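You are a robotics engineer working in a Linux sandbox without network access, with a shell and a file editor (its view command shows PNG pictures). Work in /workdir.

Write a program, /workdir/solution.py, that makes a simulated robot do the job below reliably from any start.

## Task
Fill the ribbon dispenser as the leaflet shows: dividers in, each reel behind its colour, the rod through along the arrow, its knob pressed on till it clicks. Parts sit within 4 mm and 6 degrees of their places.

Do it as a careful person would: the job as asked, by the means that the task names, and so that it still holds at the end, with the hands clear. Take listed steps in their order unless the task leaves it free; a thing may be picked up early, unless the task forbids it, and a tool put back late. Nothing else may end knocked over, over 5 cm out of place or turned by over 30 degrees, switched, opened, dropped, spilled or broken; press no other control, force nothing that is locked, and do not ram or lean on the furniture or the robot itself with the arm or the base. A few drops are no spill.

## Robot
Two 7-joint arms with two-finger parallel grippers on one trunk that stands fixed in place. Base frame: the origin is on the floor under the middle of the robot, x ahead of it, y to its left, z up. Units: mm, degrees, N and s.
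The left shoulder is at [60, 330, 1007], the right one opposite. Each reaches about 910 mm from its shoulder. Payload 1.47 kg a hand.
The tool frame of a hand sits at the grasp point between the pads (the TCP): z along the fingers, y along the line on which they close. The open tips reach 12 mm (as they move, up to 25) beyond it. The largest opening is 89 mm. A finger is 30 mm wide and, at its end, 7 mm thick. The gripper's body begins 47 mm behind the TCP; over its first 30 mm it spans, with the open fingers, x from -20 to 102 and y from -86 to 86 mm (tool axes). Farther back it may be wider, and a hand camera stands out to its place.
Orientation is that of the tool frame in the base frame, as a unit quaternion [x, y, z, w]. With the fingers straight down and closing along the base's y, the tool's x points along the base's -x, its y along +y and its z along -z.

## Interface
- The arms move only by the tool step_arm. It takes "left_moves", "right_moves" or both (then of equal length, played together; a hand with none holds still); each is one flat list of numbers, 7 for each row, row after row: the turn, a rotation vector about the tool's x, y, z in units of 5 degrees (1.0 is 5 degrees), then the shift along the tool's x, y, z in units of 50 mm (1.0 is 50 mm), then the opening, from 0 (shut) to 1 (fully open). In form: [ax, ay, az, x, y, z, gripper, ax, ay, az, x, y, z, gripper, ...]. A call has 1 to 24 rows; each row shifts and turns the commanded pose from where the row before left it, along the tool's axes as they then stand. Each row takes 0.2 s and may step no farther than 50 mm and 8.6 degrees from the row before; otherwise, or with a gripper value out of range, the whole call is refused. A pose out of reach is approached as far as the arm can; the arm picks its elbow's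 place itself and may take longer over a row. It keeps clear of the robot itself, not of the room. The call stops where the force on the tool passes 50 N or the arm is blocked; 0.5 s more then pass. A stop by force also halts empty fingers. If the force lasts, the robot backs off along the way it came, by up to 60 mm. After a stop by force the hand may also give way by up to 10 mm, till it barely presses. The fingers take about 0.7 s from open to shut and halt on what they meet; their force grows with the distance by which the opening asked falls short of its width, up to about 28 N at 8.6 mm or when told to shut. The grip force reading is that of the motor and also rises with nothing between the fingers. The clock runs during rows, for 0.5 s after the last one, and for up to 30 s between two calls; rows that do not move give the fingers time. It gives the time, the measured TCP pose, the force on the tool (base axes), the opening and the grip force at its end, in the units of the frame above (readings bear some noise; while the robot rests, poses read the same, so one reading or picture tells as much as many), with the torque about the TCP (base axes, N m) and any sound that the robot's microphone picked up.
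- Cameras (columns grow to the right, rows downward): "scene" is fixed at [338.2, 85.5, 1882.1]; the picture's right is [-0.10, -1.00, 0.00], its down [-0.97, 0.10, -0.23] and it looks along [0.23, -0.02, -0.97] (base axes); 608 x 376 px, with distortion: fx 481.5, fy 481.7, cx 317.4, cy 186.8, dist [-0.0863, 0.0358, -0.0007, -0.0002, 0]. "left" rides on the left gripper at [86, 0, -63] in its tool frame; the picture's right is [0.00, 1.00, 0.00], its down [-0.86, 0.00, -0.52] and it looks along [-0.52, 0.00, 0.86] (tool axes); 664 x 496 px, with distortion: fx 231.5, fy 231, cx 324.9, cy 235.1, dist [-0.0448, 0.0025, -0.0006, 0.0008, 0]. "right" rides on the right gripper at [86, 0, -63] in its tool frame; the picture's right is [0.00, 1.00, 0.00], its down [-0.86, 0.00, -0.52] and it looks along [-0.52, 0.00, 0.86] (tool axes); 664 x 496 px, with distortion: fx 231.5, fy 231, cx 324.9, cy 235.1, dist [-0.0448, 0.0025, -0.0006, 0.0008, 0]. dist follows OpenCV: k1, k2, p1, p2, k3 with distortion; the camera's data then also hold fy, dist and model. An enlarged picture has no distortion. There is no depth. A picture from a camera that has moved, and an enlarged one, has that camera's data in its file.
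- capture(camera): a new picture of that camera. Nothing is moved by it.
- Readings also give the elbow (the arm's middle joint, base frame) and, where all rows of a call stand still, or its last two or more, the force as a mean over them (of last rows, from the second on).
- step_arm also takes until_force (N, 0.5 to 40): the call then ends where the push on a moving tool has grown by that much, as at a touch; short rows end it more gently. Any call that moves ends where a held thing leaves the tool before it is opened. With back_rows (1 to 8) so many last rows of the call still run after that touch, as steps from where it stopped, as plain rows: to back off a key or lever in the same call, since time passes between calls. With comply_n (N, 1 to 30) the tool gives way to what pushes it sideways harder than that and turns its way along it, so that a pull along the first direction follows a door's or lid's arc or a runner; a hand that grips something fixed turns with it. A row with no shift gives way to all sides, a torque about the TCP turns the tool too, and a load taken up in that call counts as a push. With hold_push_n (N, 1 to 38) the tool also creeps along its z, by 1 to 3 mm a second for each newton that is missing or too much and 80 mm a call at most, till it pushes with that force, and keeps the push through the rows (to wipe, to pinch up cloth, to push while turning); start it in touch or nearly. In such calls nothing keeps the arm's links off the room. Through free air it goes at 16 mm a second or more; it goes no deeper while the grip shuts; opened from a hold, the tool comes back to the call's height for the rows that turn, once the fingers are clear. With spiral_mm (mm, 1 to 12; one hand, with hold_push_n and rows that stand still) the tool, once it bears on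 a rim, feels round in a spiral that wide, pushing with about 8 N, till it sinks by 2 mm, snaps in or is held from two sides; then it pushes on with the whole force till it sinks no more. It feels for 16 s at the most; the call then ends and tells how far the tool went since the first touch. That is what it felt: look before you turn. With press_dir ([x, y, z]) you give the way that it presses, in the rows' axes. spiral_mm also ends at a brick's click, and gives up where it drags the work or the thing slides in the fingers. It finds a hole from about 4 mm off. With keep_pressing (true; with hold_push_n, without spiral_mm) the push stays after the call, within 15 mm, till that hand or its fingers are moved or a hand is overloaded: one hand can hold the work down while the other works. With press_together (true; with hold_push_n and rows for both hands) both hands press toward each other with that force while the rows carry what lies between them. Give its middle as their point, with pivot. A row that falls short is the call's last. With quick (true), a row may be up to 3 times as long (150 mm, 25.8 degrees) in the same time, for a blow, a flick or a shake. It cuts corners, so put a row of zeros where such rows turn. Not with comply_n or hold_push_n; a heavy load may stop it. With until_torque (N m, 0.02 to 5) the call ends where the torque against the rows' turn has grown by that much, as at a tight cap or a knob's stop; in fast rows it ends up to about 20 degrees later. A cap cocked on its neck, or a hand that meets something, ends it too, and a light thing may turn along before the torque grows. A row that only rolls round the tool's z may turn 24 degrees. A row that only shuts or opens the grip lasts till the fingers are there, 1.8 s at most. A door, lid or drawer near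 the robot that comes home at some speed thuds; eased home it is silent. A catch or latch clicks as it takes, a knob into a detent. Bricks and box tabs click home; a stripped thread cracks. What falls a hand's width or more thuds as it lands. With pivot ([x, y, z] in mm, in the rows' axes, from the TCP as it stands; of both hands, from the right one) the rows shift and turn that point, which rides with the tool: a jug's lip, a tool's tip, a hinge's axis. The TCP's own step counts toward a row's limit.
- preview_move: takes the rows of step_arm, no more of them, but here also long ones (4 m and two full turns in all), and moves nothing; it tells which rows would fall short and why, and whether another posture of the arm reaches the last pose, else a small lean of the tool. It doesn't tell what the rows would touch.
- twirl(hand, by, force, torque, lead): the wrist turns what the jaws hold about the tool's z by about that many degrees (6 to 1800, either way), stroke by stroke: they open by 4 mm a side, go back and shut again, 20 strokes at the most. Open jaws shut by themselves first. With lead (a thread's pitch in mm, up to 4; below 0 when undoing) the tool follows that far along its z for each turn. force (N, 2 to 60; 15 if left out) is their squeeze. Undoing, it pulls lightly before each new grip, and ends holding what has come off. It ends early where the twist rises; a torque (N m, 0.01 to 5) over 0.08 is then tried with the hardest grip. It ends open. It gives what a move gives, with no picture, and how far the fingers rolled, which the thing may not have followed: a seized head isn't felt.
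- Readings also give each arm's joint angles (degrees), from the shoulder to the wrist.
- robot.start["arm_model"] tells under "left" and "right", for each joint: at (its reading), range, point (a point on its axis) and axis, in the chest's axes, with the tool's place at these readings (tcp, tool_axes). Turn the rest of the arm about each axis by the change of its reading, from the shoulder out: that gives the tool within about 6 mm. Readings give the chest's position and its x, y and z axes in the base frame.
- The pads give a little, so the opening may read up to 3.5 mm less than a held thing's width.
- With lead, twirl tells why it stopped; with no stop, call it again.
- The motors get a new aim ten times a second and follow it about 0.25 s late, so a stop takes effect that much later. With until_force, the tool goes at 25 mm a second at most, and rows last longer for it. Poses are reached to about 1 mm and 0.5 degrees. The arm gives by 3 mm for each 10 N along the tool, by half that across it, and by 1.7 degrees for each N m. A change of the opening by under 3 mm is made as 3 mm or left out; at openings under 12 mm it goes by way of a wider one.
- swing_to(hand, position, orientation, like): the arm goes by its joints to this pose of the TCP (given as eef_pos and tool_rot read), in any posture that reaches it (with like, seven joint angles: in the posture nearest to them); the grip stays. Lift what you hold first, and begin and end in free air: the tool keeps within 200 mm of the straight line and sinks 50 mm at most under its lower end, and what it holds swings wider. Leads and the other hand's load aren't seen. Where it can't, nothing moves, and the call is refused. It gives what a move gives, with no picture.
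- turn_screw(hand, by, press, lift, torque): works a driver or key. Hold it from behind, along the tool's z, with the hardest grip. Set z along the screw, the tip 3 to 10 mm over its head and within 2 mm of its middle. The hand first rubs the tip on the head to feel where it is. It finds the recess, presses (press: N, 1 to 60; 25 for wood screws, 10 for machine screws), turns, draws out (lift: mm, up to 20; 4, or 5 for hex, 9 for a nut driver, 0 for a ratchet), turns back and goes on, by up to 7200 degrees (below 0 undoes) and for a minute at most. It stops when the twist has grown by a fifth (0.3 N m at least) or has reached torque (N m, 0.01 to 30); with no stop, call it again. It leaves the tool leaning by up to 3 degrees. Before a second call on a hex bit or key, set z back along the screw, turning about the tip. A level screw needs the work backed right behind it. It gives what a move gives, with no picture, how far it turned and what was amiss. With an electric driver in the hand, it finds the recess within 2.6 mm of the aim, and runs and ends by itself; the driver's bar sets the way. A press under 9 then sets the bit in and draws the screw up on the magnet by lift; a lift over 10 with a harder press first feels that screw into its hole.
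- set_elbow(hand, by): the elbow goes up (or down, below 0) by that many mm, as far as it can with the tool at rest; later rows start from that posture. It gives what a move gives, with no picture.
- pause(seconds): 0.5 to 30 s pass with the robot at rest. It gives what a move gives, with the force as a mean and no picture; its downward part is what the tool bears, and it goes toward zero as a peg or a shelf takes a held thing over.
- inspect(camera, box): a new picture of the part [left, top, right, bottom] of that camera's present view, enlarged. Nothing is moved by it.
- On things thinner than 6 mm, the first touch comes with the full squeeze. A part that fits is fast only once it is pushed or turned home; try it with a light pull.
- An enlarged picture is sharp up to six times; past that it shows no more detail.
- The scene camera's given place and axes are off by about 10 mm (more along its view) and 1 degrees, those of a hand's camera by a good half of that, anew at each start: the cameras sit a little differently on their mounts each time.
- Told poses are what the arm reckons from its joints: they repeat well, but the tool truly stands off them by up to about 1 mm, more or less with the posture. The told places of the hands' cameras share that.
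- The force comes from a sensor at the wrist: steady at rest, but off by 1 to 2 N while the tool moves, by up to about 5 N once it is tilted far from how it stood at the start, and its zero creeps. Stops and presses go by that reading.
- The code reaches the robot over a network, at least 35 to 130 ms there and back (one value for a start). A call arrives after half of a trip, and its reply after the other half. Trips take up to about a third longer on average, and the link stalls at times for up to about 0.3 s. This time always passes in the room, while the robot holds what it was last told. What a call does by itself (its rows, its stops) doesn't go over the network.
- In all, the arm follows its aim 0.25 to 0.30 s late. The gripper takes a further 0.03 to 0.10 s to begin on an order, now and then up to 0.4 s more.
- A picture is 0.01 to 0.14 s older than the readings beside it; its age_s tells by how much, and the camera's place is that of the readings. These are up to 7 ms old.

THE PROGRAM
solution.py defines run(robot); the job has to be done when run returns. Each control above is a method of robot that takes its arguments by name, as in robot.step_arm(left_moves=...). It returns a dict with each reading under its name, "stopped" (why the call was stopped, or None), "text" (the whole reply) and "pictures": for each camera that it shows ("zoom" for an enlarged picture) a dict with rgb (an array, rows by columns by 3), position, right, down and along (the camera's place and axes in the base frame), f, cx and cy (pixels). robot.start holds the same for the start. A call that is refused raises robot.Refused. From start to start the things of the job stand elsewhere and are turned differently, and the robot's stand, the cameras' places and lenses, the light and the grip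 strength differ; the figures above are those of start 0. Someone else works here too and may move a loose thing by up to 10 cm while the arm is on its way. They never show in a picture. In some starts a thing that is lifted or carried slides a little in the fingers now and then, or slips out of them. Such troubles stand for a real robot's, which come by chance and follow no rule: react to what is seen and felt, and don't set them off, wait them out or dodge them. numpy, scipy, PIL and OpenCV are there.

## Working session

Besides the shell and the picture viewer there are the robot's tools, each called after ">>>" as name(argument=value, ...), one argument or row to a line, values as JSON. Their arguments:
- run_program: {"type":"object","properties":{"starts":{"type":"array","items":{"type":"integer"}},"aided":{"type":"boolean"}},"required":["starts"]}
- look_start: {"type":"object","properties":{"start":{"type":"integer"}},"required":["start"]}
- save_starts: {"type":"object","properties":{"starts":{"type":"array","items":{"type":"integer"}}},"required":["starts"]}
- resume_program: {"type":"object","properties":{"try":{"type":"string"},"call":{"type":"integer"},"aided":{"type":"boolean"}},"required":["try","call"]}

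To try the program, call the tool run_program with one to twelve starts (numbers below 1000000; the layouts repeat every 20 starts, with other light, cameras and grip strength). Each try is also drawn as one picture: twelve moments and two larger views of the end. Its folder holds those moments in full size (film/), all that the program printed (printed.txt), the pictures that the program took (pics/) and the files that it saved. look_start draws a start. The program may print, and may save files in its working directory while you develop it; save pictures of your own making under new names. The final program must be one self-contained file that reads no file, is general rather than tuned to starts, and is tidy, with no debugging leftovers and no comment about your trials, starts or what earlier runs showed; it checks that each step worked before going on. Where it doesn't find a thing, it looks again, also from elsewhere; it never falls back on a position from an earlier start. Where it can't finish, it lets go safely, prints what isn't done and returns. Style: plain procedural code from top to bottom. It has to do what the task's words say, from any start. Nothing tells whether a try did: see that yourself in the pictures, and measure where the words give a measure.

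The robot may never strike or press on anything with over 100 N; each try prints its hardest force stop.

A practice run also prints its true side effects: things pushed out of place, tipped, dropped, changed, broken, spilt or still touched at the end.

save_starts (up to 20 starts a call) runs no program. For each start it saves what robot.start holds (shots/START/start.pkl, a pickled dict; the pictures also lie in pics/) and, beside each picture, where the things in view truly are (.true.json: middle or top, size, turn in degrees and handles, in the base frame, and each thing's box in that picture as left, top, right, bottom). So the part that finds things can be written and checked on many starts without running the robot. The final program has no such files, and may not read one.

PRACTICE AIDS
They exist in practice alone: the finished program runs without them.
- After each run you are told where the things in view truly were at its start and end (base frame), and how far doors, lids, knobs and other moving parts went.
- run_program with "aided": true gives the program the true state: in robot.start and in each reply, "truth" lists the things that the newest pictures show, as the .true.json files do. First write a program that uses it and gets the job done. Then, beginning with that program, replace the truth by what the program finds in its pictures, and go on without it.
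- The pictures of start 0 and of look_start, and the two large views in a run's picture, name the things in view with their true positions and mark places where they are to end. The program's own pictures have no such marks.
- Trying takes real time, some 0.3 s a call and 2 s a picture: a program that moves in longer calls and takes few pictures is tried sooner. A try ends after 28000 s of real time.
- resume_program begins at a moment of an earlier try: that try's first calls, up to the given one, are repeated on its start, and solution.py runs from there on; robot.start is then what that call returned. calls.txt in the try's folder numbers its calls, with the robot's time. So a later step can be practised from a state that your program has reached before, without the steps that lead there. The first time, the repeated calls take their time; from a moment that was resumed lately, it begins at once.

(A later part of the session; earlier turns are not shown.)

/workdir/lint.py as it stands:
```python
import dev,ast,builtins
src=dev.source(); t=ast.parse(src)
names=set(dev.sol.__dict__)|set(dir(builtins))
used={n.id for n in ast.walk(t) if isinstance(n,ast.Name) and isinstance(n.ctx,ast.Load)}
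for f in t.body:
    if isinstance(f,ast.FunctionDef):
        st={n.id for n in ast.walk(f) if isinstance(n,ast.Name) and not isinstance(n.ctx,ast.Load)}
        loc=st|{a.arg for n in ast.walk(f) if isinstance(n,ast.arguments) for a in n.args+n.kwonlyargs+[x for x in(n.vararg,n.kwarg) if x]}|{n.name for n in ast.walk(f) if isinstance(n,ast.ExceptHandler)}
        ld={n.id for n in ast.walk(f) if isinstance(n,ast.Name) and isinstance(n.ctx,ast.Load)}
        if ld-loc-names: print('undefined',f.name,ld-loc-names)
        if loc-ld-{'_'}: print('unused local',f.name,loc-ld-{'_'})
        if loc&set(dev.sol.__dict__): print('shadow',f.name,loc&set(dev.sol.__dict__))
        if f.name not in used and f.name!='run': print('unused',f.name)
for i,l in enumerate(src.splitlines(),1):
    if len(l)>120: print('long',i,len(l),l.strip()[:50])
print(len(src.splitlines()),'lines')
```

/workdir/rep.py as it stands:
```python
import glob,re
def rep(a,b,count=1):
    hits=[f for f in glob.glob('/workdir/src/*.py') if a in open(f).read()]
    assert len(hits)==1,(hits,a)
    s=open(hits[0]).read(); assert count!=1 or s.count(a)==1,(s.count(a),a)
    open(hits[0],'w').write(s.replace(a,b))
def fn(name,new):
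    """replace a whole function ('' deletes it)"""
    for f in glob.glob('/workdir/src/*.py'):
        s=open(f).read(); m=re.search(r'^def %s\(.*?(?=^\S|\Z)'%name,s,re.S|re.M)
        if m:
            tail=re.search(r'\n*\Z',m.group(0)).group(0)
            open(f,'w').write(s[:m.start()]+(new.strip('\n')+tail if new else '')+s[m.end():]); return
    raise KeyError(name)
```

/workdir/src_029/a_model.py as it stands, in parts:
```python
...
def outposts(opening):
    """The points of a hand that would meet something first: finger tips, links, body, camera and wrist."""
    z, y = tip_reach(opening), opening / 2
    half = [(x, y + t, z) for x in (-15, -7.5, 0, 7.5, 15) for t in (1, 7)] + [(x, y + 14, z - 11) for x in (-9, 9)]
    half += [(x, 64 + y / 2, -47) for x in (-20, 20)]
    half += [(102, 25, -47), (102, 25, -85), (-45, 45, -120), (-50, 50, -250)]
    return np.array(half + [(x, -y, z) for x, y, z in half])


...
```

```bash
cd /workdir && cat lg.sh lg2.sh; grep -E "^>>|^<< (find|check)|INJECT|PRINT|TRUE.*(divider|frame|rod)|recognise|review" runs/031_start122/log.txt | sed -n '/INJECT/,$p' | sed -E 's/moved \[[^]]*\]//; s/ribbon //' | cut -c1-170 | head -150
```

```text
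#!/bin/bash
# lg.sh RUN START FROM TO : compact log
awk "/$3/,/${4:-ZZZZ}/" /workdir/runs/$(printf %03d $1)_start$2/log.txt | grep -v -E '^ c[0-9]+ (travel|calibrate|release) ' | sed 's/the force on the tool changed.*got/F/; s/ j \[.*\]//; s/\] \[[^]]*\] w/] w/; s/ moved \[[^]]*\]//; s/ vs truth/ vs/; s/  */ /g' | cut -c1-${W:-170}
#!/bin/bash
# terse log: lg2.sh RUN START FROM TO
W=400 /workdir/lg.sh "$@" | grep -v -E ' judge |witness FRAME|insert_divider FRAME|^ c[0-9]+ find|^>> let_go|^>> find|^>> free_spot' | sed -E 's/ err \[[^]]*\]//; s/; the commanded.*//; s/ pics / /; s/ yaw / y/; s/ tilt / t/; s/ribbon //; s/DIVIDER/DIV/; s/\.0\b//g' | awk '/locate_frame/ && !/q0.[0-7]/{next} {print}' | cut -c1-${W:-130}
INJECT divider carry 132
INJECT divider carry 134
>> let_go
PRINT Trouble: the divider 2 slipped out.
>> check left
   TRUE 141 divider [540.0, -33.0, 779.0] -90.0 73 was [544. -51. 773.]
<< check 1 0.40/1.6 0.16/0.6
>> insert_divider divider 2
>> find divider 2
 fit27 recognise DIVIDER pics [145] q0.56 [537.7 -26.9 777.2|-115.7 -37.2 44.2]  vs truth [-0.9  3.6 -0.8] yaw -90.0 tilt 73
 fit28 recognise DIVIDER pics [145, 147] q0.53 [541.2 -26.1 768.1|-145.5 -43.5 83.0]  vs truth [ 2.7  5.  -9.1] yaw -90.0 tilt 73
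 fit29 recognise DIVIDER pics [151] q0.48 [538.2 -81.0 783.6|-179.2 6.3 89.9]  vs truth [ -5.7 -28.7  13.5] yaw -90.0 tilt 5
 fit30 recognise DIVIDER pics [151, 153] q0.46 [539.6 -67.1 812.6|-179.4 8.7 90.1]  vs truth [ -4.4 -14.6  42.6] yaw -90.0 tilt 5
 fit31 recognise DIVIDER pics [157] q0.53 [588.4 336.6 769.2|-0.0 -0.0 78.0]  vs truth [ 1.4  5.6 -1.8] yaw -90.0 tilt 0
 fit32 recognise DIVIDER pics [157, 159] q0.95 [587.2 330.1 770.9|0.0 -0.0 -90.1]  vs truth [ 0.2 -0.9 -0.1] yaw -90.0 tilt 0
<< find [587.2 330.1 770.9|0.0 -0.0 -90.1]
>> take left divider 2
 fit33 review DIVIDER pics [162] q0.73 [587.1 330.2 771.4|0.0 -0.0 -90.2]  vs truth [ 0.1 -0.8  0.4] yaw -90.0 tilt 0
   TRUE 169 divider [546.0, -13.0, 852.0] -89.0 1 was [546. -51. 853.]
   TRUE 174 divider [545.0, -13.0, 801.0] -90.0 0 was [540. -33. 779.]
>> check left
   TRUE 190 divider [545.0, -17.0, 773.0] -90.0 0 was [540. -33. 779.]
   TRUE 190 divider [544.0, -56.0, 773.0] -90.0 5 was [544. -51. 773.]
   TRUE 190 divider [539.0, -42.0, 781.0] -90.0 74 was [540. -33. 779.]
<< check 2 0.55/1.0 0.92/3.2
>> insert_divider divider 3
>> find divider 3
 fit41 recognise DIVIDER pics [194] q1.01 [585.9 425.7 774.5|0.1 0.0 90.1]  vs truth [-1.1 -1.3  3.5] yaw -90.0 tilt 0
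 fit42 recognise DIVIDER pics [194, 196] q1.03 [587.0 426.5 770.6|-0.0 0.1 89.9]  vs truth [ 0.  -0.5 -0.4] yaw -90.0 tilt 0
<< find [587.0 426.5 770.6|-0.0 0.1 89.9]
>> take left divider 3
 fit43 review DIVIDER pics [199] q0.86 [587.1 426.3 771.1|0.0 -0.1 -90.1]  vs truth [ 0.1 -0.7  0.1] yaw -90.0 tilt 0
   TRUE 206 divider [547.0, 21.0, 853.0] -90.0 1 was [546. -13. 852.]
   TRUE 211 divider [545.0, 21.0, 801.0] -90.0 1 was [545. -13. 801.]
>> check left
   TRUE 225 divider [544.0, 22.0, 773.0] -90.0 0 was [545.  21. 801.]
<< check 3 0.45/1.2 0.94/3.3 0.89/0.3
>> insert_divider divider 4
>> find divider 4
 fit51 recognise DIVIDER pics [229] q1.02 [586.8 378.6 772.6|0.1 -0.2 90.0]  vs truth [-0.2 -0.4  1.6] yaw -90.0 tilt 0
 fit52 recognise DIVIDER pics [229, 231] q0.98 [587.2 378.6 771.4|-0.1 -0.2 89.9]  vs truth [ 0.2 -0.3  0.4] yaw -90.0 tilt 0
<< find [587.2 378.6 771.4|-0.1 -0.2 89.9]
>> take left divider 4
 fit53 review DIVIDER pics [234] q0.84 [587.4 378.4 771.6|0.1 0.2 -90.1]  vs truth [ 0.4 -0.6  0.6] yaw -90.0 tilt 0
   TRUE 241 divider [545.0, 60.0, 853.0] -90.0 1 was [547.  21. 853.]
   TRUE 246 divider [544.0, 59.0, 801.0] -90.0 1 was [545.  21. 801.]
>> check left
   TRUE 260 divider [544.0, 60.0, 773.0] -90.0 0 was [544.  59. 801.]
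<< check 4 0.46/1.2 0.93/3.3 0.85/0.3 0.91/0.3
>> insert_divider divider 5
>> find divider 5
 fit61 recognise DIVIDER pics [264] q0.53 [425.6 291.8 768.6|78.2 4.2 -89.8]  vs truth [-115.5  231.8   -5. ] yaw -90.0 tilt 0
 fit62 recognise DIVIDER pics [264, 266] q0.30 [443.4 279.3 786.8|79.6 34.3 -0.6]  vs truth [-100.9  222.2   13.4] yaw -90.0 tilt 0
 fit63 recognise DIVIDER pics [270] q0.44 [489.8 429.7 782.2|0.0 0.3 1.9]  vs truth [-54.2 369.7   6.2] yaw -90.0 tilt 0
 fit64 recognise DIVIDER pics [271] q0.41 [492.0 445.3 777.7|-48.6 -3.5 10.6]  vs truth [-51.4 383.1   2.7] yaw -90.0 tilt 0
 fit65 recognise DIVIDER pics [275] q0.57 [433.0 294.3 771.9|-127.8 26.9 -129.5]  vs truth [-113.4  235.2    0.6] yaw -90.0 tilt 0
 fit66 recognise DIVIDER pics [275, 277] q0.43 [430.8 309.4 763.5|-24.4 89.9 -23.5]  vs truth [-116.2  249.4   -9.5] yaw -90.0 tilt 0
 fit67 recognise DIVIDER pics [281] q0.44 [501.3 226.3 761.4|-0.0 -0.2 -1.6]  vs truth [-42.7 166.3 -14.6] yaw -90.0 tilt 0
 fit68 recognise DIVIDER pics [282] q0.56 [550.5 -87.4 778.0|0.1 0.1 89.1]  vs truth [  6.5 -32.4   2. ] yaw -90.0 tilt 5
 fit69 recognise DIVIDER pics [282, 284] q0.40 [550.6 -88.2 777.2|0.1 0.1 89.1]  vs truth [  6.6 -33.2   1.2] yaw -90.0 tilt 5
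 fit70 recognise DIVIDER pics [291] q0.45 [434.4 289.1 777.2|48.7 18.2 -27.6]  vs truth [-109.1  231.4    2.4] yaw -90.0 tilt 0
 fit71 recognise DIVIDER pics [291, 293] q0.31 [443.3 295.7 787.3|55.9 31.9 -10.8]  vs truth [-101.1  238.3   12.8] yaw -90.0 tilt 0
 fit72 recognise DIVIDER pics [297] q0.73 [575.7 257.4 768.4|-102.1 42.8 89.2]  vs truth [ 34.6 197.8  -4.2] yaw -90.0 tilt 0
 fit73 recognise DIVIDER pics [297, 299] q0.33 [577.4 256.0 766.2|-0.0 44.0 89.9]  vs truth [ 33.4 193.9  -9. ] yaw -90.0 tilt 0
 fit74 recognise DIVIDER pics [303] q0.53 [499.2 454.9 768.5|0.0 0.0 10.8]  vs truth [-44.8 394.9  -7.5] yaw -90.0 tilt 0
 fit75 recognise DIVIDER pics [303, 305] q0.36 [499.9 459.3 781.9|0.0 0.1 10.5]  vs truth [-44.1 399.3   5.9] yaw -90.0 tilt 0
 fit76 recognise DIVIDER pics [312] q0.44 [437.4 291.1 777.4|-50.4 21.8 17.6]  vs truth [-106.6  228.7    2.6] yaw -90.0 tilt 0
 fit77 recognise DIVIDER pics [313] q0.48 [584.4 358.3 762.8|-80.9 48.7 -90.3]  vs truth [ 37.4 298.6 -10.5] yaw -90.0 tilt 0
 fit78 recognise DIVIDER pics [313, 315] q0.35 [578.4 357.0 768.2|-0.5 59.3 -90.5]  vs truth [ 34.4 299.6  -6.3] yaw -90.0 tilt 0
 fit79 recognise DIVIDER pics [319] q0.66 [592.3 311.2 763.8|-87.5 43.6 -89.7]  vs truth [ 45.3 251.3  -9.3] yaw -90.0 tilt 0
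 fit80 recognise DIVIDER pics [319, 321] q0.33 [589.7 313.5 761.0|-79.1 43.7 -89.3]  vs truth [ 42.7 253.9 -12.4] yaw -90.0 tilt 0
 fit81 recognise DIVIDER pics [325] q0.88 [535.9 -41.5 787.9|-67.7 -35.6 90.4]  vs truth [-0.3  1.2  6. ] yaw -90.0 tilt 75
 fit82 recognise DIVIDER pics [325, 327] q0.93 [535.5 -42.9 781.5|-71.3 -35.0 90.4]  vs truth [-0.7 -0.3 -0.3] yaw -90.0 tilt 75
<< find [535.5 -42.9 781.5|-71.3 -35.0 90.4]
>> make_room divider 5
>> free_spot left divider 1
>> take left divider 1
 fit83 review DIVIDER pics [330] q0.58 [544.6 -56.3 775.9|-0.0 0.1 -89.8]  vs truth [ 0.6 -1.3 -0.1] yaw -90.0 tilt 5
>> put_down left
   TRUE 336 divider [436.0, -52.0, 853.0] -89.0 5 was [546. -51. 853.]
   TRUE 336 divider [546.0, -55.0, 752.0] 175.0 90 was [544. -56. 773.]
   TRUE 344 divider [436.0, -51.0, 763.0] -89.0 0 was [436. -52. 853.]
>> find divider 5
 fit86 recognise DIVIDER pics [348] q1.10 [435.3 -51.5 767.5|0.0 0.1 90.5]  vs truth [-0.7 -0.5  1.5] yaw -89.0 tilt 0
 fit87 recognise DIVIDER pics [348, 350] q1.10 [435.4 -51.6 766.6|0.3 -0.3 90.7]  vs truth [-0.6 -0.6  0.6] yaw -89.0 tilt 0
<< find [435.4 -51.6 766.6|0.3 -0.3 90.7]
>> take left divider 5
 fit88 review DIVIDER pics [353] q1.00 [435.7 -51.4 766.8|-0.3 0.2 -89.5]  vs truth [-0.3 -0.4  0.8] yaw -89.0 tilt 0
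   TRUE 359 divider [544.0, 99.0, 852.0] -90.0 0 was [545.  60. 853.]
   TRUE 364 divider [544.0, 99.0, 801.0] -90.0 0 was [544.  59. 801.]
>> check left
   TRUE 378 divider [544.0, 99.0, 773.0] -90.0 0 was [544.  99. 801.]
<< check 4 0.33/1.0 0.61/0.3 0.80/0.3 0.91/0.2 0.81/0.1
>> insert_divider divider 1
>> find divider 1
 fit96 recognise DIVIDER pics [382] q0.56 [546.9 -40.9 777.4|60.4 89.9 150.5]  vs truth [-0.1 11.1 25.4] yaw -177.0 tilt 90
 fit97 recognise DIVIDER pics [382, 384] q0.42 [547.0 -41.0 776.9|46.6 89.8 136.6]  vs truth [-0.  11.  24.9] yaw -177.0 tilt 90
 fit98 recognise DIVIDER pics [388] q0.38 [546.7 -0.7 763.8|-178.4 47.2 91.0]  vs truth [ 2.8 16.5 -7.2] yaw -90.0 tilt 0
 fit99 recognise DIVIDER pics [389] q0.28 [547.4 35.7 788.1|-99.5 90.0 170.1]  vs truth [ 3.4 15.7 15.1] yaw -90.0 tilt 0
 fit100 recognise DIVIDER pics [390] q0.40 [544.8 129.5 783.0|128.6 -8.2 84.2]  vs truth [-1.6 30.4 11.8] yaw -90.0 tilt 0
 fit101 recognise DIVIDER pics [396] q0.94 [541.5 -55.6 751.6|67.3 89.9 -109.8]  vs truth [-2.5 -0.4 -0.4] yaw -177.0 tilt 90
 fit102 recognise DIVIDER pics [396, 398] q0.91 [541.4 -54.5 752.6|-8.1 89.0 175.1]  vs truth [-2.6  0.6  0.6] yaw -177.0 tilt 90
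<< find [541.4 -54.5 752.6|-8.1 89.0 175.1]
>> make_room divider 1
>> free_spot left divider 2
>> take left divider 2
 fit103 review DIVIDER pics [403] q0.72 [544.1 -15.7 776.7|-0.0 0.2 -90.0]  vs truth [ 0.1 -0.6  0.7] yaw -90.0 tilt 0
>> put_down left
   TRUE 409 divider [436.0, -19.0, 852.0] -90.0 0 was [436. -52. 853.]
   TRUE 417 divider [436.0, -20.0, 763.0] -90.0 0 was [436. -51. 763.]
>> find divider 1
 fit106 recognise DIVIDER pics [421] q0.79 [536.4 -49.0 799.9|-93.1 89.9 89.7]  vs truth [-7.6  6.2 47.9] yaw 166.0 tilt 90
 fit107 recognise DIVIDER pics [421, 423] q0.66 [543.6 -55.0 757.6|-84.7 -76.7 88.1]  vs truth [-0.4  0.2  5.6] yaw 166.0 tilt 90
<< find [543.6 -55.0 757.6|-84.7 -76.7 88.1]
>> make_room divider 1
>> free_spot left divider 3
>> take left divider 3
 fit108 review DIVIDER pics [426] q0.73 [544.6 22.7 776.8|-0.0 0.2 -90.1]  vs truth [ 0.6 -0.3  0.8] yaw -90.0 tilt 0
>> put_down left
   TRUE 432 divider [420.0, 60.0, 852.0] -90.0 1 was [436. -19. 852.]
   TRUE 440 divider [420.0, 60.0, 763.0] -90.0 0 was [436. -20. 763.]
>> find divider 1
 fit111 recognise DIVIDER pics [444] q0.67 [543.5 -48.4 775.9|-85.3 -60.0 79.5]  vs truth [-0.5  6.2 23.8] yaw -177.0 tilt 90
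 fit112 recognise DIVIDER pics [444, 446] q0.70 [542.9 -54.6 758.2|-91.3 -75.4 94.0]  vs truth [-1.1  0.5  6.2] yaw -177.0 tilt 90
<< find [542.9 -54.6 758.2|-91.3 -75.4 94.0]
>> make_room divider 1
>> nudge
   TRUE 457 divider [547.0, -37.0, 752.0] -177.0 90 was [546. -55. 752.]
>> find divider 1
 fit114 recognise DIVIDER pics [463] q1.13 [543.9 -37.3 753.6|99.7 89.8 -77.9]  vs truth [-0.1 -0.2  1.6] yaw -177.0 tilt 90
 fit115 recognise DIVIDER pics [463, 465] q1.10 [543.9 -37.8 751.8|-102.7 89.7 79.7]  vs truth [-0.1 -0.7 -0.2] yaw -177.0 tilt 90
<< find [543.9 -37.8 751.8|-102.7 89.7 79.7]
>> make_room divider 1
>> nudge
   TRUE 476 divider [548.0, -19.0, 752.0] -178.0 90 was [547. -37. 752.]
>> find divider 1
 fit117 recognise DIVIDER pics [482] q1.14 [544.1 -19.1 754.1|103.6 89.7 -75.5]  vs truth [-0.9 -0.   2.1] yaw -178.0 tilt 90
 fit118 recognise DIVIDER pics [482, 484] q1.11 [544.1 -19.3 752.9|-178.3 89.9 2.4]  vs truth [-0.9 -0.3  0.9] yaw -178.0 tilt 90
<< find [544.1 -19.3 752.9|-178.3 89.9 2.4]
>> free_spot left divider 1
>> take left divider 1
 fit119 review DIVIDER pics [487] q0.80 [545.0 -19.3 752.7|-178.8 89.9 2.0]  vs truth [-0.  -0.2  0.8] yaw -178.0 tilt 90
>> put_down left
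   TRUE 493 divider [439.0, 124.0, 831.0] 74.0 90 was [420.  60. 852.]
>> let_go
PRINT Trouble: the divider 1 does not lie so that it can be put in.
>> check left
   TRUE 504 divider [439.0, 124.0, 742.0] -179.0 90 was [420.  60. 763.]
<< check 2 0.25/1.5 0.07/0.3 0.09/0.1 0.93/0.2 0.81/0.2
>> insert_divider divider 1
```

```bash
cd /workdir && grep -E "^>> (take|put|make|nudge|insert)|^<< (find|check)|INJECT|PRINT|TRUE.*(divider|frame|rod)|   ! " runs/031_start138/log.txt | sed -E 's/moved \[[^]]*\]//; s/ribbon //; s/\.0//g' | cut -c1-130 | sed -n '8,140p'
```

```text
   TRUE 5 rod end knob [385, 340, 762] -82 90 new
<< find [444.7 497.7 763.6|0 0.2 -90.3]
<< find [464 57.3 775.9|0.1 -0.2 29.1]
   ! call 75 stopped in row 8 (left hand): the force on the tool changed by as much as was asked; the commanded pose now lies on t
   TRUE 81 dispenser frame [496, 81, 768] -90 0 was [464.  58. 768.]
>> insert_divider divider 1
<< find [537 331 771.6|0.2 -0 89.9]
>> take left divider 1
   ! call 99 stopped in row 23 (left hand): the held thing left the tool; the commanded pose is now the measured one []
PRINT Trouble: the divider 1 slipped out.
   TRUE 107 divider [364, 87, 771] -97 90 was [537. 284. 768.]
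<< check 0 0.11/0.2
>> insert_divider divider 1
<< find [537.3 283.6 770.6|0.4 -0.4 90.4]
>> take left divider 1
   ! call 120 stopped in row 5 (left hand): the held thing left the tool; the commanded pose is now the measured one []
PRINT Trouble: the divider 1 slipped out.
<< check 0 0.14/0.1
>> insert_divider divider 1
<< find [537.4 283.3 770.5|-0 -0.2 89.4]
>> take left divider 1
   TRUE 143 divider [496, 5, 852] -90 0 was [364.  87. 771.]
   TRUE 148 divider [496, 5, 801] -90 0 was [496.   5. 852.]
   ! call 153 stopped in row 9 (left hand): the force on the tool changed by as much as was asked; the commanded pose now lies on 
   TRUE 162 divider [495, 5, 773] -90 0 was [496.   5. 801.]
<< check 1 0.69/0.4
>> insert_divider divider 2
<< find [536.2 379.5 771.9|0 -0 89.7]
>> take left divider 2
   TRUE 178 divider [496, 41, 854] -90 0 was [496.   5. 852.]
   TRUE 183 divider [495, 43, 800] -90 0 was [496.   5. 801.]
   ! call 188 stopped in row 10 (left hand): the force on the tool changed by as much as was asked; the commanded pose now lies on
   TRUE 197 divider [495, 44, 773] -90 0 was [495.  43. 800.]
<< check 2 0.77/0.4 0.83/0.4
>> insert_divider divider 3
<< find [536.3 475.4 771.5|-0.2 -0 89.9]
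>> take left divider 3
INJECT divider carry 213
   ! call 213 injected []
PRINT Trouble: the divider 3 slipped out.
   TRUE 221 divider [490, 83, 761] 0 88 was [495.  44. 773.]
<< check 2 0.74/0.4 0.84/0.5 0.25/2
>> insert_divider divider 3
<< find [489.9 85.5 759.9|-81.7 -74.4 -0.3]
>> make_room divider 3
>> take left divider 2
>> put_down left
INJECT divider carry 236
   ! call 236 injected ['heard: thud']
PRINT Trouble: the divider 2 slipped out.
   TRUE 244 divider [388, -2, 763] -89 0 was [364.  87. 771.]
<< check 1 0.74/0.3 0.10/0.6 0.24/2
>> insert_divider divider 2
<< find [488.8 85.9 762.5|77 75 175.3]
>> take left divider 2
>> put_down left
   TRUE 259 divider [389, 153, 832] -27 89 was [364.  87. 771.]
   ! call 261 stopped in row 9 (left hand): the force on the tool changed by as much as was asked; the commanded pose now lies on 
   TRUE 267 divider [391, 154, 742] -82 90 was [364.  87. 771.]
<< find [389.6 156.3 741.5|4.2 89.8 102]
>> take left divider 2
>> put_down left
   TRUE 282 divider [403, 620, 852] -82 1 was [537. 476. 768.]
   ! call 284 stopped in row 9 (left hand): the force on the tool changed by as much as was asked; the commanded pose now lies on 
   TRUE 290 divider [402, 621, 763] -82 0 was [403. 620. 852.]
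   TRUE 290 rod [439, 380, 766] -5 88 was [444. 380. 763.]
<< find [536.3 427.3 770.7|-0.9 -0.1 90.1]
>> take left divider 2
   ! call 313 stopped in row 9 (left hand): the force on the tool changed by as much as was asked; the commanded pose now lies on 
<< check 2 0.70/0.3 0.83/0.7 09/0.1
>> insert_divider divider 3
<< find [387.5 -2.5 765.7|-0.1 -0.3 90.5]
>> take left divider 3
   TRUE 343 divider [494, 83, 852] -92 3 was [496.  41. 854.]
   TRUE 348 divider [494, 82, 800] -92 4 was [495.  43. 800.]
   ! call 353 stopped in row 10 (left hand): the force on the tool changed by as much as was asked; the commanded pose now lies on
   TRUE 362 divider [496, 83, 773] -92 0 was [490.  83. 761.]
<< check 3 0.71/0.4 0.84/0.7 0.83/0.5
>> insert_divider divider 4
<< find [364.6 86.7 770.5|90 -0.1 82.5]
>> take left divider 4
>> put_down left
   ! call 388 stopped in row 10 (left hand): the force on the tool changed by as much as was asked; the commanded pose now lies on
   TRUE 394 divider [372, 171, 763] -37 0 was [391. 154. 742.]
<< find [404 619.7 766.9|-0.8 -0.3 97.1]
>> take left divider 4
   TRUE 421 divider [496, 120, 852] -92 1 was [494.  83. 852.]
   TRUE 426 divider [496, 121, 800] -92 1 was [494.  82. 800.]
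   ! call 431 stopped in row 10 (left hand): the force on the tool changed by as much as was asked; the commanded pose now lies on
   TRUE 440 divider [497, 121, 773] -92 0 was [496. 121. 800.]
<< check 4 0.74/0.3 0.82/0.7 0.94/0.5 0.94/0.4
>> insert_divider divider 5
<< find [371.2 171.2 764.6|0.2 0.2 143.3]
>> take left divider 5
   TRUE 494 divider [499, 159, 854] -92 1 was [496. 120. 852.]
   TRUE 499 divider [498, 159, 802] -92 0 was [496. 121. 800.]
   ! call 504 stopped in row 9 (left hand): the force on the tool changed by as much as was asked; the commanded pose now lies on 
   TRUE 513 divider [497, 159, 773] -92 0 was [498. 159. 802.]
<< check 5 0.72/0.4 0.87/0.7 0.87/0.6 0.97/0.4 0.90/0.6
```

```bash
cd /workdir && awk '/ c26[0-9] /,/ c29[1-2] /' runs/031_start138/log.txt | sed -E 's/ j \[.*\]//; s/ err \[[^]]*\] \[[^]]*\]//' | cut -c1-170; ls runs/031_start138/film | head -20; grep -n -E "^ *(27[0-9]|28[0-9]) " runs/031_start138/calls.txt | cut -c1-120
```

```text
 c260 put_down l: [384.5 151.8 787.3] h9 w 45.9 F [-0.1, -0.1, -0.7] 
   ! call 261 stopped in row 9 (left hand): the force on the tool changed by as much as was asked; the commanded pose now lies on the row's line, as far along as the tool
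 c261 put_down l: [385.4 152.6 766.9] h9 w 45.9 F [0.1, 0.0, 0.2] STOP
 c262 release l: [385.4 152.7 766.9] h9  w 58.1 F [0.1, 0.1, -0.5] 
 c263 release l: [384.6 152.7 837.1] h9 w 58.1 F [0.1, 0.0, -0.3] 
>> find divider 2
 c264 travel l: [384.5 152.9 905.5] h9 w 58.1 F [0.3, -0.1, -0.1] 
 c266 travel l: [ 408.6  225.8 1020.4] h0 w 88.7 F [0.3, 0.1, -0.6] 
   TRUE 267 ribbon divider [391.0, 154.0, 742.0] -82.0 90 was [364.  87. 771.]
 fit56 recognise DIVIDER pics [268] q1.09 [388.7 155.8 740.0|-100.6 89.6 -2.8] moved [5.28 2.75 -0.49|7.20 0.09 -0.34] vs truth [-1.9 -1.2 -2. ] yaw -82.0 tilt 90
 c269 find l: [388.6  61.1 930.1] h0 w 88.7 F [0.0, -0.1, -0.4] 
 fit57 recognise DIVIDER pics [268, 270] q1.09 [389.6 156.3 741.5|4.2 89.8 102.0] moved [-1.48 -1.06 0.34|0.03 -0.28 0.36] vs truth [-1.  -0.7 -0.5] yaw -82.0 tilt 90
<< find [389.6 156.3 741.5|4.2 89.8 102.0]
>> free_spot left divider 2
<< free_spot None
>> free_spot left divider 2
<< free_spot [404.0 620.0 766.3|0.0 0.0 97.8]
>> take left divider 2
 c272 travel l: [389.6 158.1 827.6] h98 w 88.7 F [-0.8, 0.8, 0.8] 
 fit58 review DIVIDER pics [273] q1.00 [389.9 155.7 742.2|1.7 89.8 99.4] moved [-0.72 -0.19 -0.55|0.07 -0.00 -0.01] vs truth [-0.7 -1.2  0.2] yaw -82.0 tilt 90
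 c274 take l: [389.6 158.3 803.4] h98 w 74.8 F [-1.2, 0.9, 0.6] 
 c275 take l: [389.5 158.1 763.9] h98 w 74.8 F [-0.7, 0.9, 0.4] 
 c276 take l: [390.6 157.8 765.8] h97  w 61.9 F [-0.9, 0.3, 4.8] 
 c277 carry l: [389.4 157.3 855.5] h97 w 61.9 F [-0.9, 0.8, 0.4] 
>> put_down left
 c279 carry l: [402.2 450.4 857.1] h98 w 61.9 F [0.4, -1.1, -0.4] 
 c281 carry l: [407.4 596.6 858.4] h98 w 61.9 F [0.1, -2.5, 0.1] 
   TRUE 282 ribbon divider [403.0, 620.0, 852.0] -82.0 1 was [537. 476. 768.]
 fit59 regard DIVIDER pics [282] q1.00 [404.3 619.9 855.2|-0.1 0.2 97.8] moved [-0.12 -0.08 -1.09|-0.13 0.02 0.07] vs truth [ 1.3 -0.2  0.2] yaw -82.0 tilt 1
 c283 put_down l: [406.6 597.4 789.8] h98 w 61.9 F [0.7, -2.6, 0.1] 
   ! call 284 stopped in row 9 (left hand): the force on the tool changed by as much as was asked; the commanded pose now lies on the row's line, as far along as the tool
 c284 put_down l: [406.4 597.  769.7] h98 w 61.9 F [0.6, -2.5, 0.5] STOP
 c285 release l: [406.3 597.  769.7] h98  w 73.1 F [0.6, -2.6, 0.1] 
 c286 release l: [405.5 596.9 839.1] h98 w 73.1 F [0.4, -2.7, -0.3] 
>> find divider 2
 c287 travel l: [405.7 596.9 905.6] h98 w 73.1 F [0.8, -2.6, 0.0] 
 c289 travel l: [ 409.1  602.2 1020. ] h-0 w 88.7 F [0.1, 0.2, -0.7] 
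   TRUE 290 ribbon divider [402.0, 621.0, 763.0] -82.0 0 was [403. 620. 852.]
   TRUE 290 ribbon rod [439.0, 380.0, 766.0] -5.0 88 was [444. 380. 763.]
 fit60 recognise DIVIDER pics [291] q1.09 [536.4 426.9 770.0|-0.3 0.0 89.9] moved [-12.39 2.80 6.43|-0.22 -64.97 -0.29] vs truth [-0.5 -1.1 -1. ] yaw -90.0 tilt 0
 c292 find l: [389.2 331.8 930. ] h-0 w 88.7 F [0.2, -0.1, -0.5] 
00_0s.png
01_37s.png
02_73s.png
03_111s.png
04_156s.png
05_224s.png
06_310s.png
07_430s.png
08_596s.png
09_703s.png
10_824s.png
11_941s.png
270:270 482.7 s inspect
271:271 486.0 s swing_to
272:272 487.9 s step_arm
273:273 488.1 s inspect
274:274 489.2 s step_arm
275:275 492.0 s step_arm
276:276 493.5 s step_arm
277:277 496.0 s step_arm
278:278 501.5 s step_arm
279:279 502.9 s step_arm
280:280 503.9 s swing_to
281:281 507.4 s step_arm
282:282 507.5 s inspect
283:283 511.1 s step_arm
284:284 513.6 s step_arm
285:285 515.0 s step_arm
286:286 516.7 s step_arm
287:287 517.9 s step_arm
288:288 522.4 s swing_to
289:289 523.8 s step_arm
```

```bash
cd /workdir && python3 - <<'E'
from rep import *
rep('''    half += [(102, 25, -47), (102, 25, -85), (-45, 45, -120), (-50, 50, -250)]''','''    half += [(-38, y, z) for y in (10, 30, 50) for z in (-90, -115, -140)]
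    half += [(102, 25, -47), (102, 25, -85), (-50, 50, -250)]''')
E
python3 lint.py; echo '{"seed":11,"divider":0.3,"lift":0.3,"carry":1,"end":0.6,"max":2,"stop":"insert_reel"}' > inject.json
```

```text
1625 lines
```

>>> run_program(
  starts=[140,141,143,145,147,149],
  aided=true,
)

```text
start 140: the program ran to its end; ended at 494 s after 309 calls; force stops 0; side effects: none; picture: runs/032_start140/film.png
truly, at the start (base frame, mm): dispenser frame middle [581.0, -10.0, 768.0], turned 153.0 degrees; ribbon divider middle [687.0, 426.0, 768.0], turned -90.0 degrees; ribbon divider middle [687.0, 378.0, 768.0], turned -90.0 degrees; ribbon divider middle [687.0, 330.0, 768.0], turned -90.0 degrees; ribbon divider middle [687.0, 282.0, 768.0], turned -90.0 degrees; ribbon divider middle [687.0, 234.0, 768.0], turned -90.0 degrees; blue satin reel middle [670.0, -260.0, 771.0], turned -180.0 degrees; yellow satin reel middle [560.0, -335.0, 771.0], turned -180.0 degrees; red satin reel middle [560.0, -185.0, 771.0], turned -180.0 degrees; green satin reel middle [670.0, -185.0, 771.0], turned -180.0 degrees; purple satin reel middle [670.0, -335.0, 771.0], turned -180.0 degrees; orange satin reel middle [560.0, -260.0, 771.0], turned -180.0 degrees; ribbon rod middle [594.0, 330.0, 763.0], turned 0.0 degrees; rod end knob middle [535.0, 290.0, 762.0], turned -82.0 degrees
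truly, at the end (base frame, mm): dispenser frame middle [539.0, 26.0, 768.0], turned -90.0 degrees; ribbon divider middle [538.0, 102.0, 773.0], turned -90.0 degrees; ribbon divider middle [538.0, 64.0, 773.0], turned -90.0 degrees; ribbon divider middle [539.0, -12.0, 773.0], turned -90.0 degrees; ribbon divider middle [539.0, -50.0, 773.0], turned -90.0 degrees; ribbon divider middle [539.0, 26.0, 773.0], turned -90.0 degrees; blue satin reel middle [670.0, -260.0, 771.0], turned -180.0 degrees; yellow satin reel middle [560.0, -335.0, 771.0], turned -180.0 degrees; red satin reel middle [560.0, -185.0, 771.0], turned -180.0 degrees; green satin reel middle [670.0, -185.0, 771.0], turned -180.0 degrees; purple satin reel middle [670.0, -335.0, 771.0], turned -180.0 degrees; orange satin reel middle [560.0, -260.0, 771.0], turned -180.0 degrees; ribbon rod middle [594.0, 330.0, 763.0], turned 0.0 degrees; rod end knob middle [535.0, 290.0, 762.0], turned -85.0 degrees; pink parts tray middle [635.0, 330.0, 752.0], turned -90.0 degrees; white reel tray middle [630.0, -260.0, 746.0], turned -90.0 degrees
(injected drop: divider)
Trouble: the divider 1 slipped out.
(injected drop: divider)
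Trouble: the divider 1 slipped out.
(dev stop)

start 141: the program ran to its end; ended at 855 s after 496 calls; force stops 0; side effects: none; picture: runs/032_start141/film.png
truly, at the start (base frame, mm): dispenser frame middle [464.0, 3.0, 768.0], turned -168.0 degrees; ribbon divider middle [537.0, 326.0, 768.0], turned -90.0 degrees; ribbon divider middle [537.0, 278.0, 768.0], turned -90.0 degrees; ribbon divider middle [537.0, 230.0, 768.0], turned -90.0 degrees; ribbon divider middle [537.0, 182.0, 768.0], turned -90.0 degrees; ribbon divider middle [537.0, 134.0, 768.0], turned -90.0 degrees; blue satin reel middle [507.0, -342.0, 771.0], turned 178.0 degrees; yellow satin reel middle [394.0, -413.0, 771.0], turned 178.0 degrees; red satin reel middle [399.0, -263.0, 771.0], turned 178.0 degrees; green satin reel middle [509.0, -267.0, 771.0], turned 178.0 degrees; purple satin reel middle [504.0, -417.0, 771.0], turned 178.0 degrees; orange satin reel middle [397.0, -338.0, 771.0], turned 178.0 degrees; ribbon rod middle [444.0, 230.0, 763.0], turned 0.0 degrees; rod end knob middle [385.0, 190.0, 762.0], turned -82.0 degrees; pink parts tray middle [485.0, 230.0, 752.0], turned -90.0 degrees; white reel tray middle [467.0, -341.0, 746.0], turned -92.0 degrees
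truly, at the end (base frame, mm): dispenser frame middle [491.0, -89.0, 768.0], turned -91.0 degrees; ribbon divider middle [491.0, -50.0, 773.0], turned -91.0 degrees; ribbon divider middle [489.0, -165.0, 773.0], turned -91.0 degrees; ribbon divider middle [490.0, -89.0, 773.0], turned -91.0 degrees; ribbon divider middle [492.0, -13.0, 773.0], turned -91.0 degrees; ribbon divider middle [490.0, -127.0, 773.0], turned -91.0 degrees; blue satin reel middle [507.0, -342.0, 771.0], turned 178.0 degrees; yellow satin reel middle [394.0, -413.0, 771.0], turned 178.0 degrees; red satin reel middle [399.0, -263.0, 771.0], turned 178.0 degrees; green satin reel middle [509.0, -267.0, 771.0], turned 178.0 degrees; purple satin reel middle [504.0, -417.0, 771.0], turned 178.0 degrees; orange satin reel middle [397.0, -338.0, 771.0], turned 178.0 degrees; ribbon rod middle [444.0, 230.0, 763.0], turned 0.0 degrees; rod end knob middle [385.0, 190.0, 762.0], turned -85.0 degrees; pink parts tray middle [485.0, 230.0, 752.0], turned -90.0 degrees; white reel tray middle [467.0, -341.0, 746.0], turned -92.0 degrees
(injected drop: divider)
(injected drop: divider)
Trouble: the divider 1 slipped out.
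Trouble: the fingers did not shut on the divider 1.
Trouble: the divider 5 does not sit in the fingers as it should.
Trouble: the divider 5 is not where it was.
(dev stop)

start 143: the program ran to its end; ended at 1345 s after 808 calls; force stops 0; side effects: none; picture: runs/032_start143/film.png
truly, at the start (base frame, mm): dispenser frame middle [538.0, -88.0, 768.0], turned 14.0 degrees; ribbon divider middle [637.0, 276.0, 768.0], turned -90.0 degrees; ribbon divider middle [637.0, 228.0, 768.0], turned -90.0 degrees; ribbon divider middle [637.0, 180.0, 768.0], turned -90.0 degrees; ribbon divider middle [637.0, 132.0, 768.0], turned -90.0 degrees; ribbon divider middle [637.0, 84.0, 768.0], turned -90.0 degrees; blue satin reel middle [620.0, -410.0, 771.0], turned -180.0 degrees; yellow satin reel middle [510.0, -485.0, 771.0], turned -180.0 degrees; red satin reel middle [510.0, -335.0, 771.0], turned -180.0 degrees; green satin reel middle [620.0, -335.0, 771.0], turned -180.0 degrees; purple satin reel middle [620.0, -485.0, 771.0], turned -180.0 degrees; orange satin reel middle [510.0, -410.0, 771.0], turned -180.0 degrees; ribbon rod middle [544.0, 180.0, 763.0], turned 0.0 degrees; rod end knob middle [485.0, 140.0, 762.0], turned -82.0 degrees; pink parts tray middle [585.0, 180.0, 752.0], turned -90.0 degrees; white reel tray middle [580.0, -410.0, 746.0], turned -90.0 degrees
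truly, at the end (base frame, mm): dispenser frame middle [489.0, -127.0, 768.0], turned -90.0 degrees; ribbon divider middle [489.0, -127.0, 773.0], turned -90.0 degrees; ribbon divider middle [489.0, -165.0, 773.0], turned -90.0 degrees; ribbon divider middle [489.0, -203.0, 773.0], turned -90.0 degrees; ribbon divider middle [489.0, -89.0, 773.0], turned -90.0 degrees; ribbon divider middle [489.0, -51.0, 773.0], turned 90.0 degrees; blue satin reel middle [620.0, -410.0, 771.0], turned -180.0 degrees; yellow satin reel middle [510.0, -485.0, 771.0], turned -180.0 degrees; red satin reel middle [510.0, -335.0, 771.0], turned -180.0 degrees; green satin reel middle [620.0, -335.0, 771.0], turned -180.0 degrees; purple satin reel middle [620.0, -485.0, 771.0], turned -180.0 degrees; orange satin reel middle [510.0, -410.0, 771.0], turned -180.0 degrees; ribbon rod middle [544.0, 180.0, 763.0], turned 0.0 degrees; rod end knob middle [485.0, 141.0, 762.0], turned -85.0 degrees; pink parts tray middle [585.0, 180.0, 752.0], turned -90.0 degrees; white reel tray middle [580.0, -410.0, 746.0], turned -90.0 degrees
(injected drop: divider)
Trouble: the divider 2 slipped out.
Trouble: the divider 2 is not where it was.
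(injected drop: divider)
Trouble: the divider 2 slipped out.
Trouble: the divider 5 is not to be found.
Trouble: the divider 5 is not to be found.
Trouble: the divider 5 is not to be found.
(dev stop)

start 145: the program ran to its end; ended at 950 s after 541 calls; force stops 0; side effects: none; picture: runs/032_start145/film.png
truly, at the start (base frame, mm): dispenser frame middle [461.0, -109.0, 768.0], turned -173.0 degrees; ribbon divider middle [537.0, 276.0, 768.0], turned -90.0 degrees; ribbon divider middle [537.0, 228.0, 768.0], turned -90.0 degrees; ribbon divider middle [537.0, 180.0, 768.0], turned -90.0 degrees; ribbon divider middle [537.0, 132.0, 768.0], turned -90.0 degrees; ribbon divider middle [537.0, 84.0, 768.0], turned -90.0 degrees; blue satin reel middle [509.0, -401.0, 771.0], turned 176.0 degrees; yellow satin reel middle [395.0, -468.0, 771.0], turned 176.0 degrees; red satin reel middle [405.0, -319.0, 771.0], turned 176.0 degrees; green satin reel middle [514.0, -326.0, 771.0], turned 176.0 degrees; purple satin reel middle [504.0, -476.0, 771.0], turned 176.0 degrees; orange satin reel middle [400.0, -393.0, 771.0], turned 176.0 degrees; ribbon rod middle [444.0, 180.0, 763.0], turned 0.0 degrees; rod end knob middle [385.0, 140.0, 762.0], turned -82.0 degrees; white reel tray middle [470.0, -398.0, 746.0], turned -94.0 degrees; pink parts tray middle [485.0, 180.0, 752.0], turned -90.0 degrees
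truly, at the end (base frame, mm): dispenser frame middle [495.0, -123.0, 768.0], turned -90.0 degrees; ribbon divider middle [494.0, -84.0, 773.0], turned -90.0 degrees; ribbon divider middle [494.0, -122.0, 773.0], turned -90.0 degrees; ribbon divider middle [495.0, -161.0, 773.0], turned -90.0 degrees; ribbon divider middle [494.0, -47.0, 773.0], turned -90.0 degrees; ribbon divider middle [495.0, -199.0, 773.0], turned -90.0 degrees; blue satin reel middle [509.0, -401.0, 771.0], turned 176.0 degrees; yellow satin reel middle [395.0, -468.0, 771.0], turned 176.0 degrees; red satin reel middle [405.0, -319.0, 771.0], turned 176.0 degrees; green satin reel middle [514.0, -326.0, 771.0], turned 176.0 degrees; purple satin reel middle [504.0, -476.0, 771.0], turned 176.0 degrees; orange satin reel middle [400.0, -393.0, 771.0], turned 176.0 degrees; ribbon rod middle [446.0, 176.0, 763.0], turned 0.0 degrees; rod end knob middle [387.0, 136.0, 762.0], turned -85.0 degrees; pink parts tray middle [487.0, 177.0, 752.0], turned -90.0 degrees; white reel tray middle [470.0, -398.0, 746.0], turned -94.0 degrees
Trouble: the fingers did not shut on the frame.
(injected drop: divider)
Trouble: the divider 1 slipped out.
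Trouble: the fingers met something beside the divider 1.
Trouble: the fingers met something beside the divider 1.
(injected drop: divider)
Trouble: the divider 1 slipped out.
Trouble: the divider 1 slipped out.
Trouble: the divider 1 slipped out.
(dev stop)

start 147: the program ran to its end; ended at 813 s after 462 calls; force stops 0; side effects: none; picture: runs/032_start147/film.png
truly, at the start (base frame, mm): dispenser frame middle [638.0, -136.0, 768.0], turned -31.0 degrees; ribbon divider middle [737.0, 276.0, 768.0], turned -90.0 degrees; ribbon divider middle [737.0, 228.0, 768.0], turned -90.0 degrees; ribbon divider middle [737.0, 180.0, 768.0], turned -90.0 degrees; ribbon divider middle [737.0, 132.0, 768.0], turned -90.0 degrees; ribbon divider middle [737.0, 84.0, 768.0], turned -90.0 degrees; blue satin reel middle [732.0, -396.0, 771.0], turned -179.0 degrees; yellow satin reel middle [624.0, -473.0, 771.0], turned -179.0 degrees; red satin reel middle [620.0, -323.0, 771.0], turned -179.0 degrees; green satin reel middle [730.0, -321.0, 771.0], turned -179.0 degrees; purple satin reel middle [734.0, -471.0, 771.0], turned -179.0 degrees; orange satin reel middle [622.0, -398.0, 771.0], turned -179.0 degrees; ribbon rod middle [644.0, 180.0, 763.0], turned 0.0 degrees; rod end knob middle [585.0, 140.0, 762.0], turned -82.0 degrees; pink parts tray middle [685.0, 180.0, 752.0], turned -90.0 degrees; white reel tray middle [692.0, -397.0, 746.0], turned -89.0 degrees
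truly, at the end (base frame, mm): dispenser frame middle [589.0, -109.0, 768.0], turned -90.0 degrees; ribbon divider middle [589.0, -109.0, 773.0], turned -90.0 degrees; ribbon divider middle [589.0, -71.0, 773.0], turned -90.0 degrees; ribbon divider middle [589.0, -33.0, 773.0], turned 90.0 degrees; ribbon divider middle [590.0, -185.0, 773.0], turned -90.0 degrees; ribbon divider middle [589.0, -147.0, 773.0], turned -90.0 degrees; blue satin reel middle [732.0, -396.0, 771.0], turned -179.0 degrees; yellow satin reel middle [624.0, -473.0, 771.0], turned -179.0 degrees; red satin reel middle [620.0, -323.0, 771.0], turned -179.0 degrees; green satin reel middle [730.0, -321.0, 771.0], turned -179.0 degrees; purple satin reel middle [734.0, -471.0, 771.0], turned -179.0 degrees; orange satin reel middle [622.0, -398.0, 771.0], turned -179.0 degrees; ribbon rod middle [646.0, 176.0, 763.0], turned -1.0 degrees; rod end knob middle [586.0, 137.0, 762.0], turned -86.0 degrees; pink parts tray middle [686.0, 176.0, 752.0], turned -91.0 degrees; white reel tray middle [692.0, -397.0, 746.0], turned -89.0 degrees
(injected drop: divider)
Trouble: the divider 3 slipped out.
Trouble: the fingers met something beside the divider 3.
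Trouble: the fingers did not shut on the divider 3.
(injected drop: divider)
Trouble: the divider 3 slipped out.
(dev stop)

start 149: the program ran to its end; ended at 567 s after 334 calls; force stops 0; side effects: none; picture: runs/032_start149/film.png
truly, at the start (base frame, mm): dispenser frame middle [488.0, -119.0, 768.0], turned -76.0 degrees; ribbon divider middle [539.0, 276.0, 768.0], turned -91.0 degrees; ribbon divider middle [538.0, 228.0, 768.0], turned -91.0 degrees; ribbon divider middle [537.0, 180.0, 768.0], turned -91.0 degrees; ribbon divider middle [536.0, 132.0, 768.0], turned -91.0 degrees; ribbon divider middle [535.0, 84.0, 768.0], turned -91.0 degrees; blue satin reel middle [508.0, -399.0, 771.0], turned -178.0 degrees; yellow satin reel middle [400.0, -477.0, 771.0], turned -178.0 degrees; red satin reel middle [396.0, -327.0, 771.0], turned -178.0 degrees; green satin reel middle [506.0, -324.0, 771.0], turned -178.0 degrees; purple satin reel middle [510.0, -474.0, 771.0], turned -178.0 degrees; orange satin reel middle [398.0, -402.0, 771.0], turned -178.0 degrees; ribbon rod middle [444.0, 181.0, 763.0], turned -1.0 degrees; rod end knob middle [384.0, 143.0, 762.0], turned -83.0 degrees; white reel tray middle [468.0, -400.0, 746.0], turned -88.0 degrees; pink parts tray middle [485.0, 181.0, 752.0], turned -91.0 degrees
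truly, at the end (base frame, mm): dispenser frame middle [496.0, -122.0, 768.0], turned -90.0 degrees; ribbon divider middle [497.0, -122.0, 773.0], turned -90.0 degrees; ribbon divider middle [496.0, -84.0, 773.0], turned -90.0 degrees; ribbon divider middle [496.0, -46.0, 773.0], turned -90.0 degrees; ribbon divider middle [496.0, -198.0, 773.0], turned -89.0 degrees; ribbon divider middle [496.0, -160.0, 773.0], turned -90.0 degrees; blue satin reel middle [508.0, -399.0, 771.0], turned -178.0 degrees; yellow satin reel middle [400.0, -477.0, 771.0], turned -178.0 degrees; red satin reel middle [396.0, -327.0, 771.0], turned -178.0 degrees; green satin reel middle [506.0, -324.0, 771.0], turned -178.0 degrees; purple satin reel middle [510.0, -474.0, 771.0], turned -178.0 degrees; orange satin reel middle [398.0, -402.0, 771.0], turned -178.0 degrees; ribbon rod middle [444.0, 182.0, 763.0], turned -1.0 degrees; rod end knob middle [384.0, 143.0, 762.0], turned -86.0 degrees; pink parts tray middle [485.0, 181.0, 752.0], turned -91.0 degrees; white reel tray middle [468.0, -400.0, 746.0], turned -88.0 degrees
(injected drop: divider)
Trouble: the divider 1 slipped out.
(injected drop: divider)
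Trouble: the divider 1 slipped out.
(dev stop)
```

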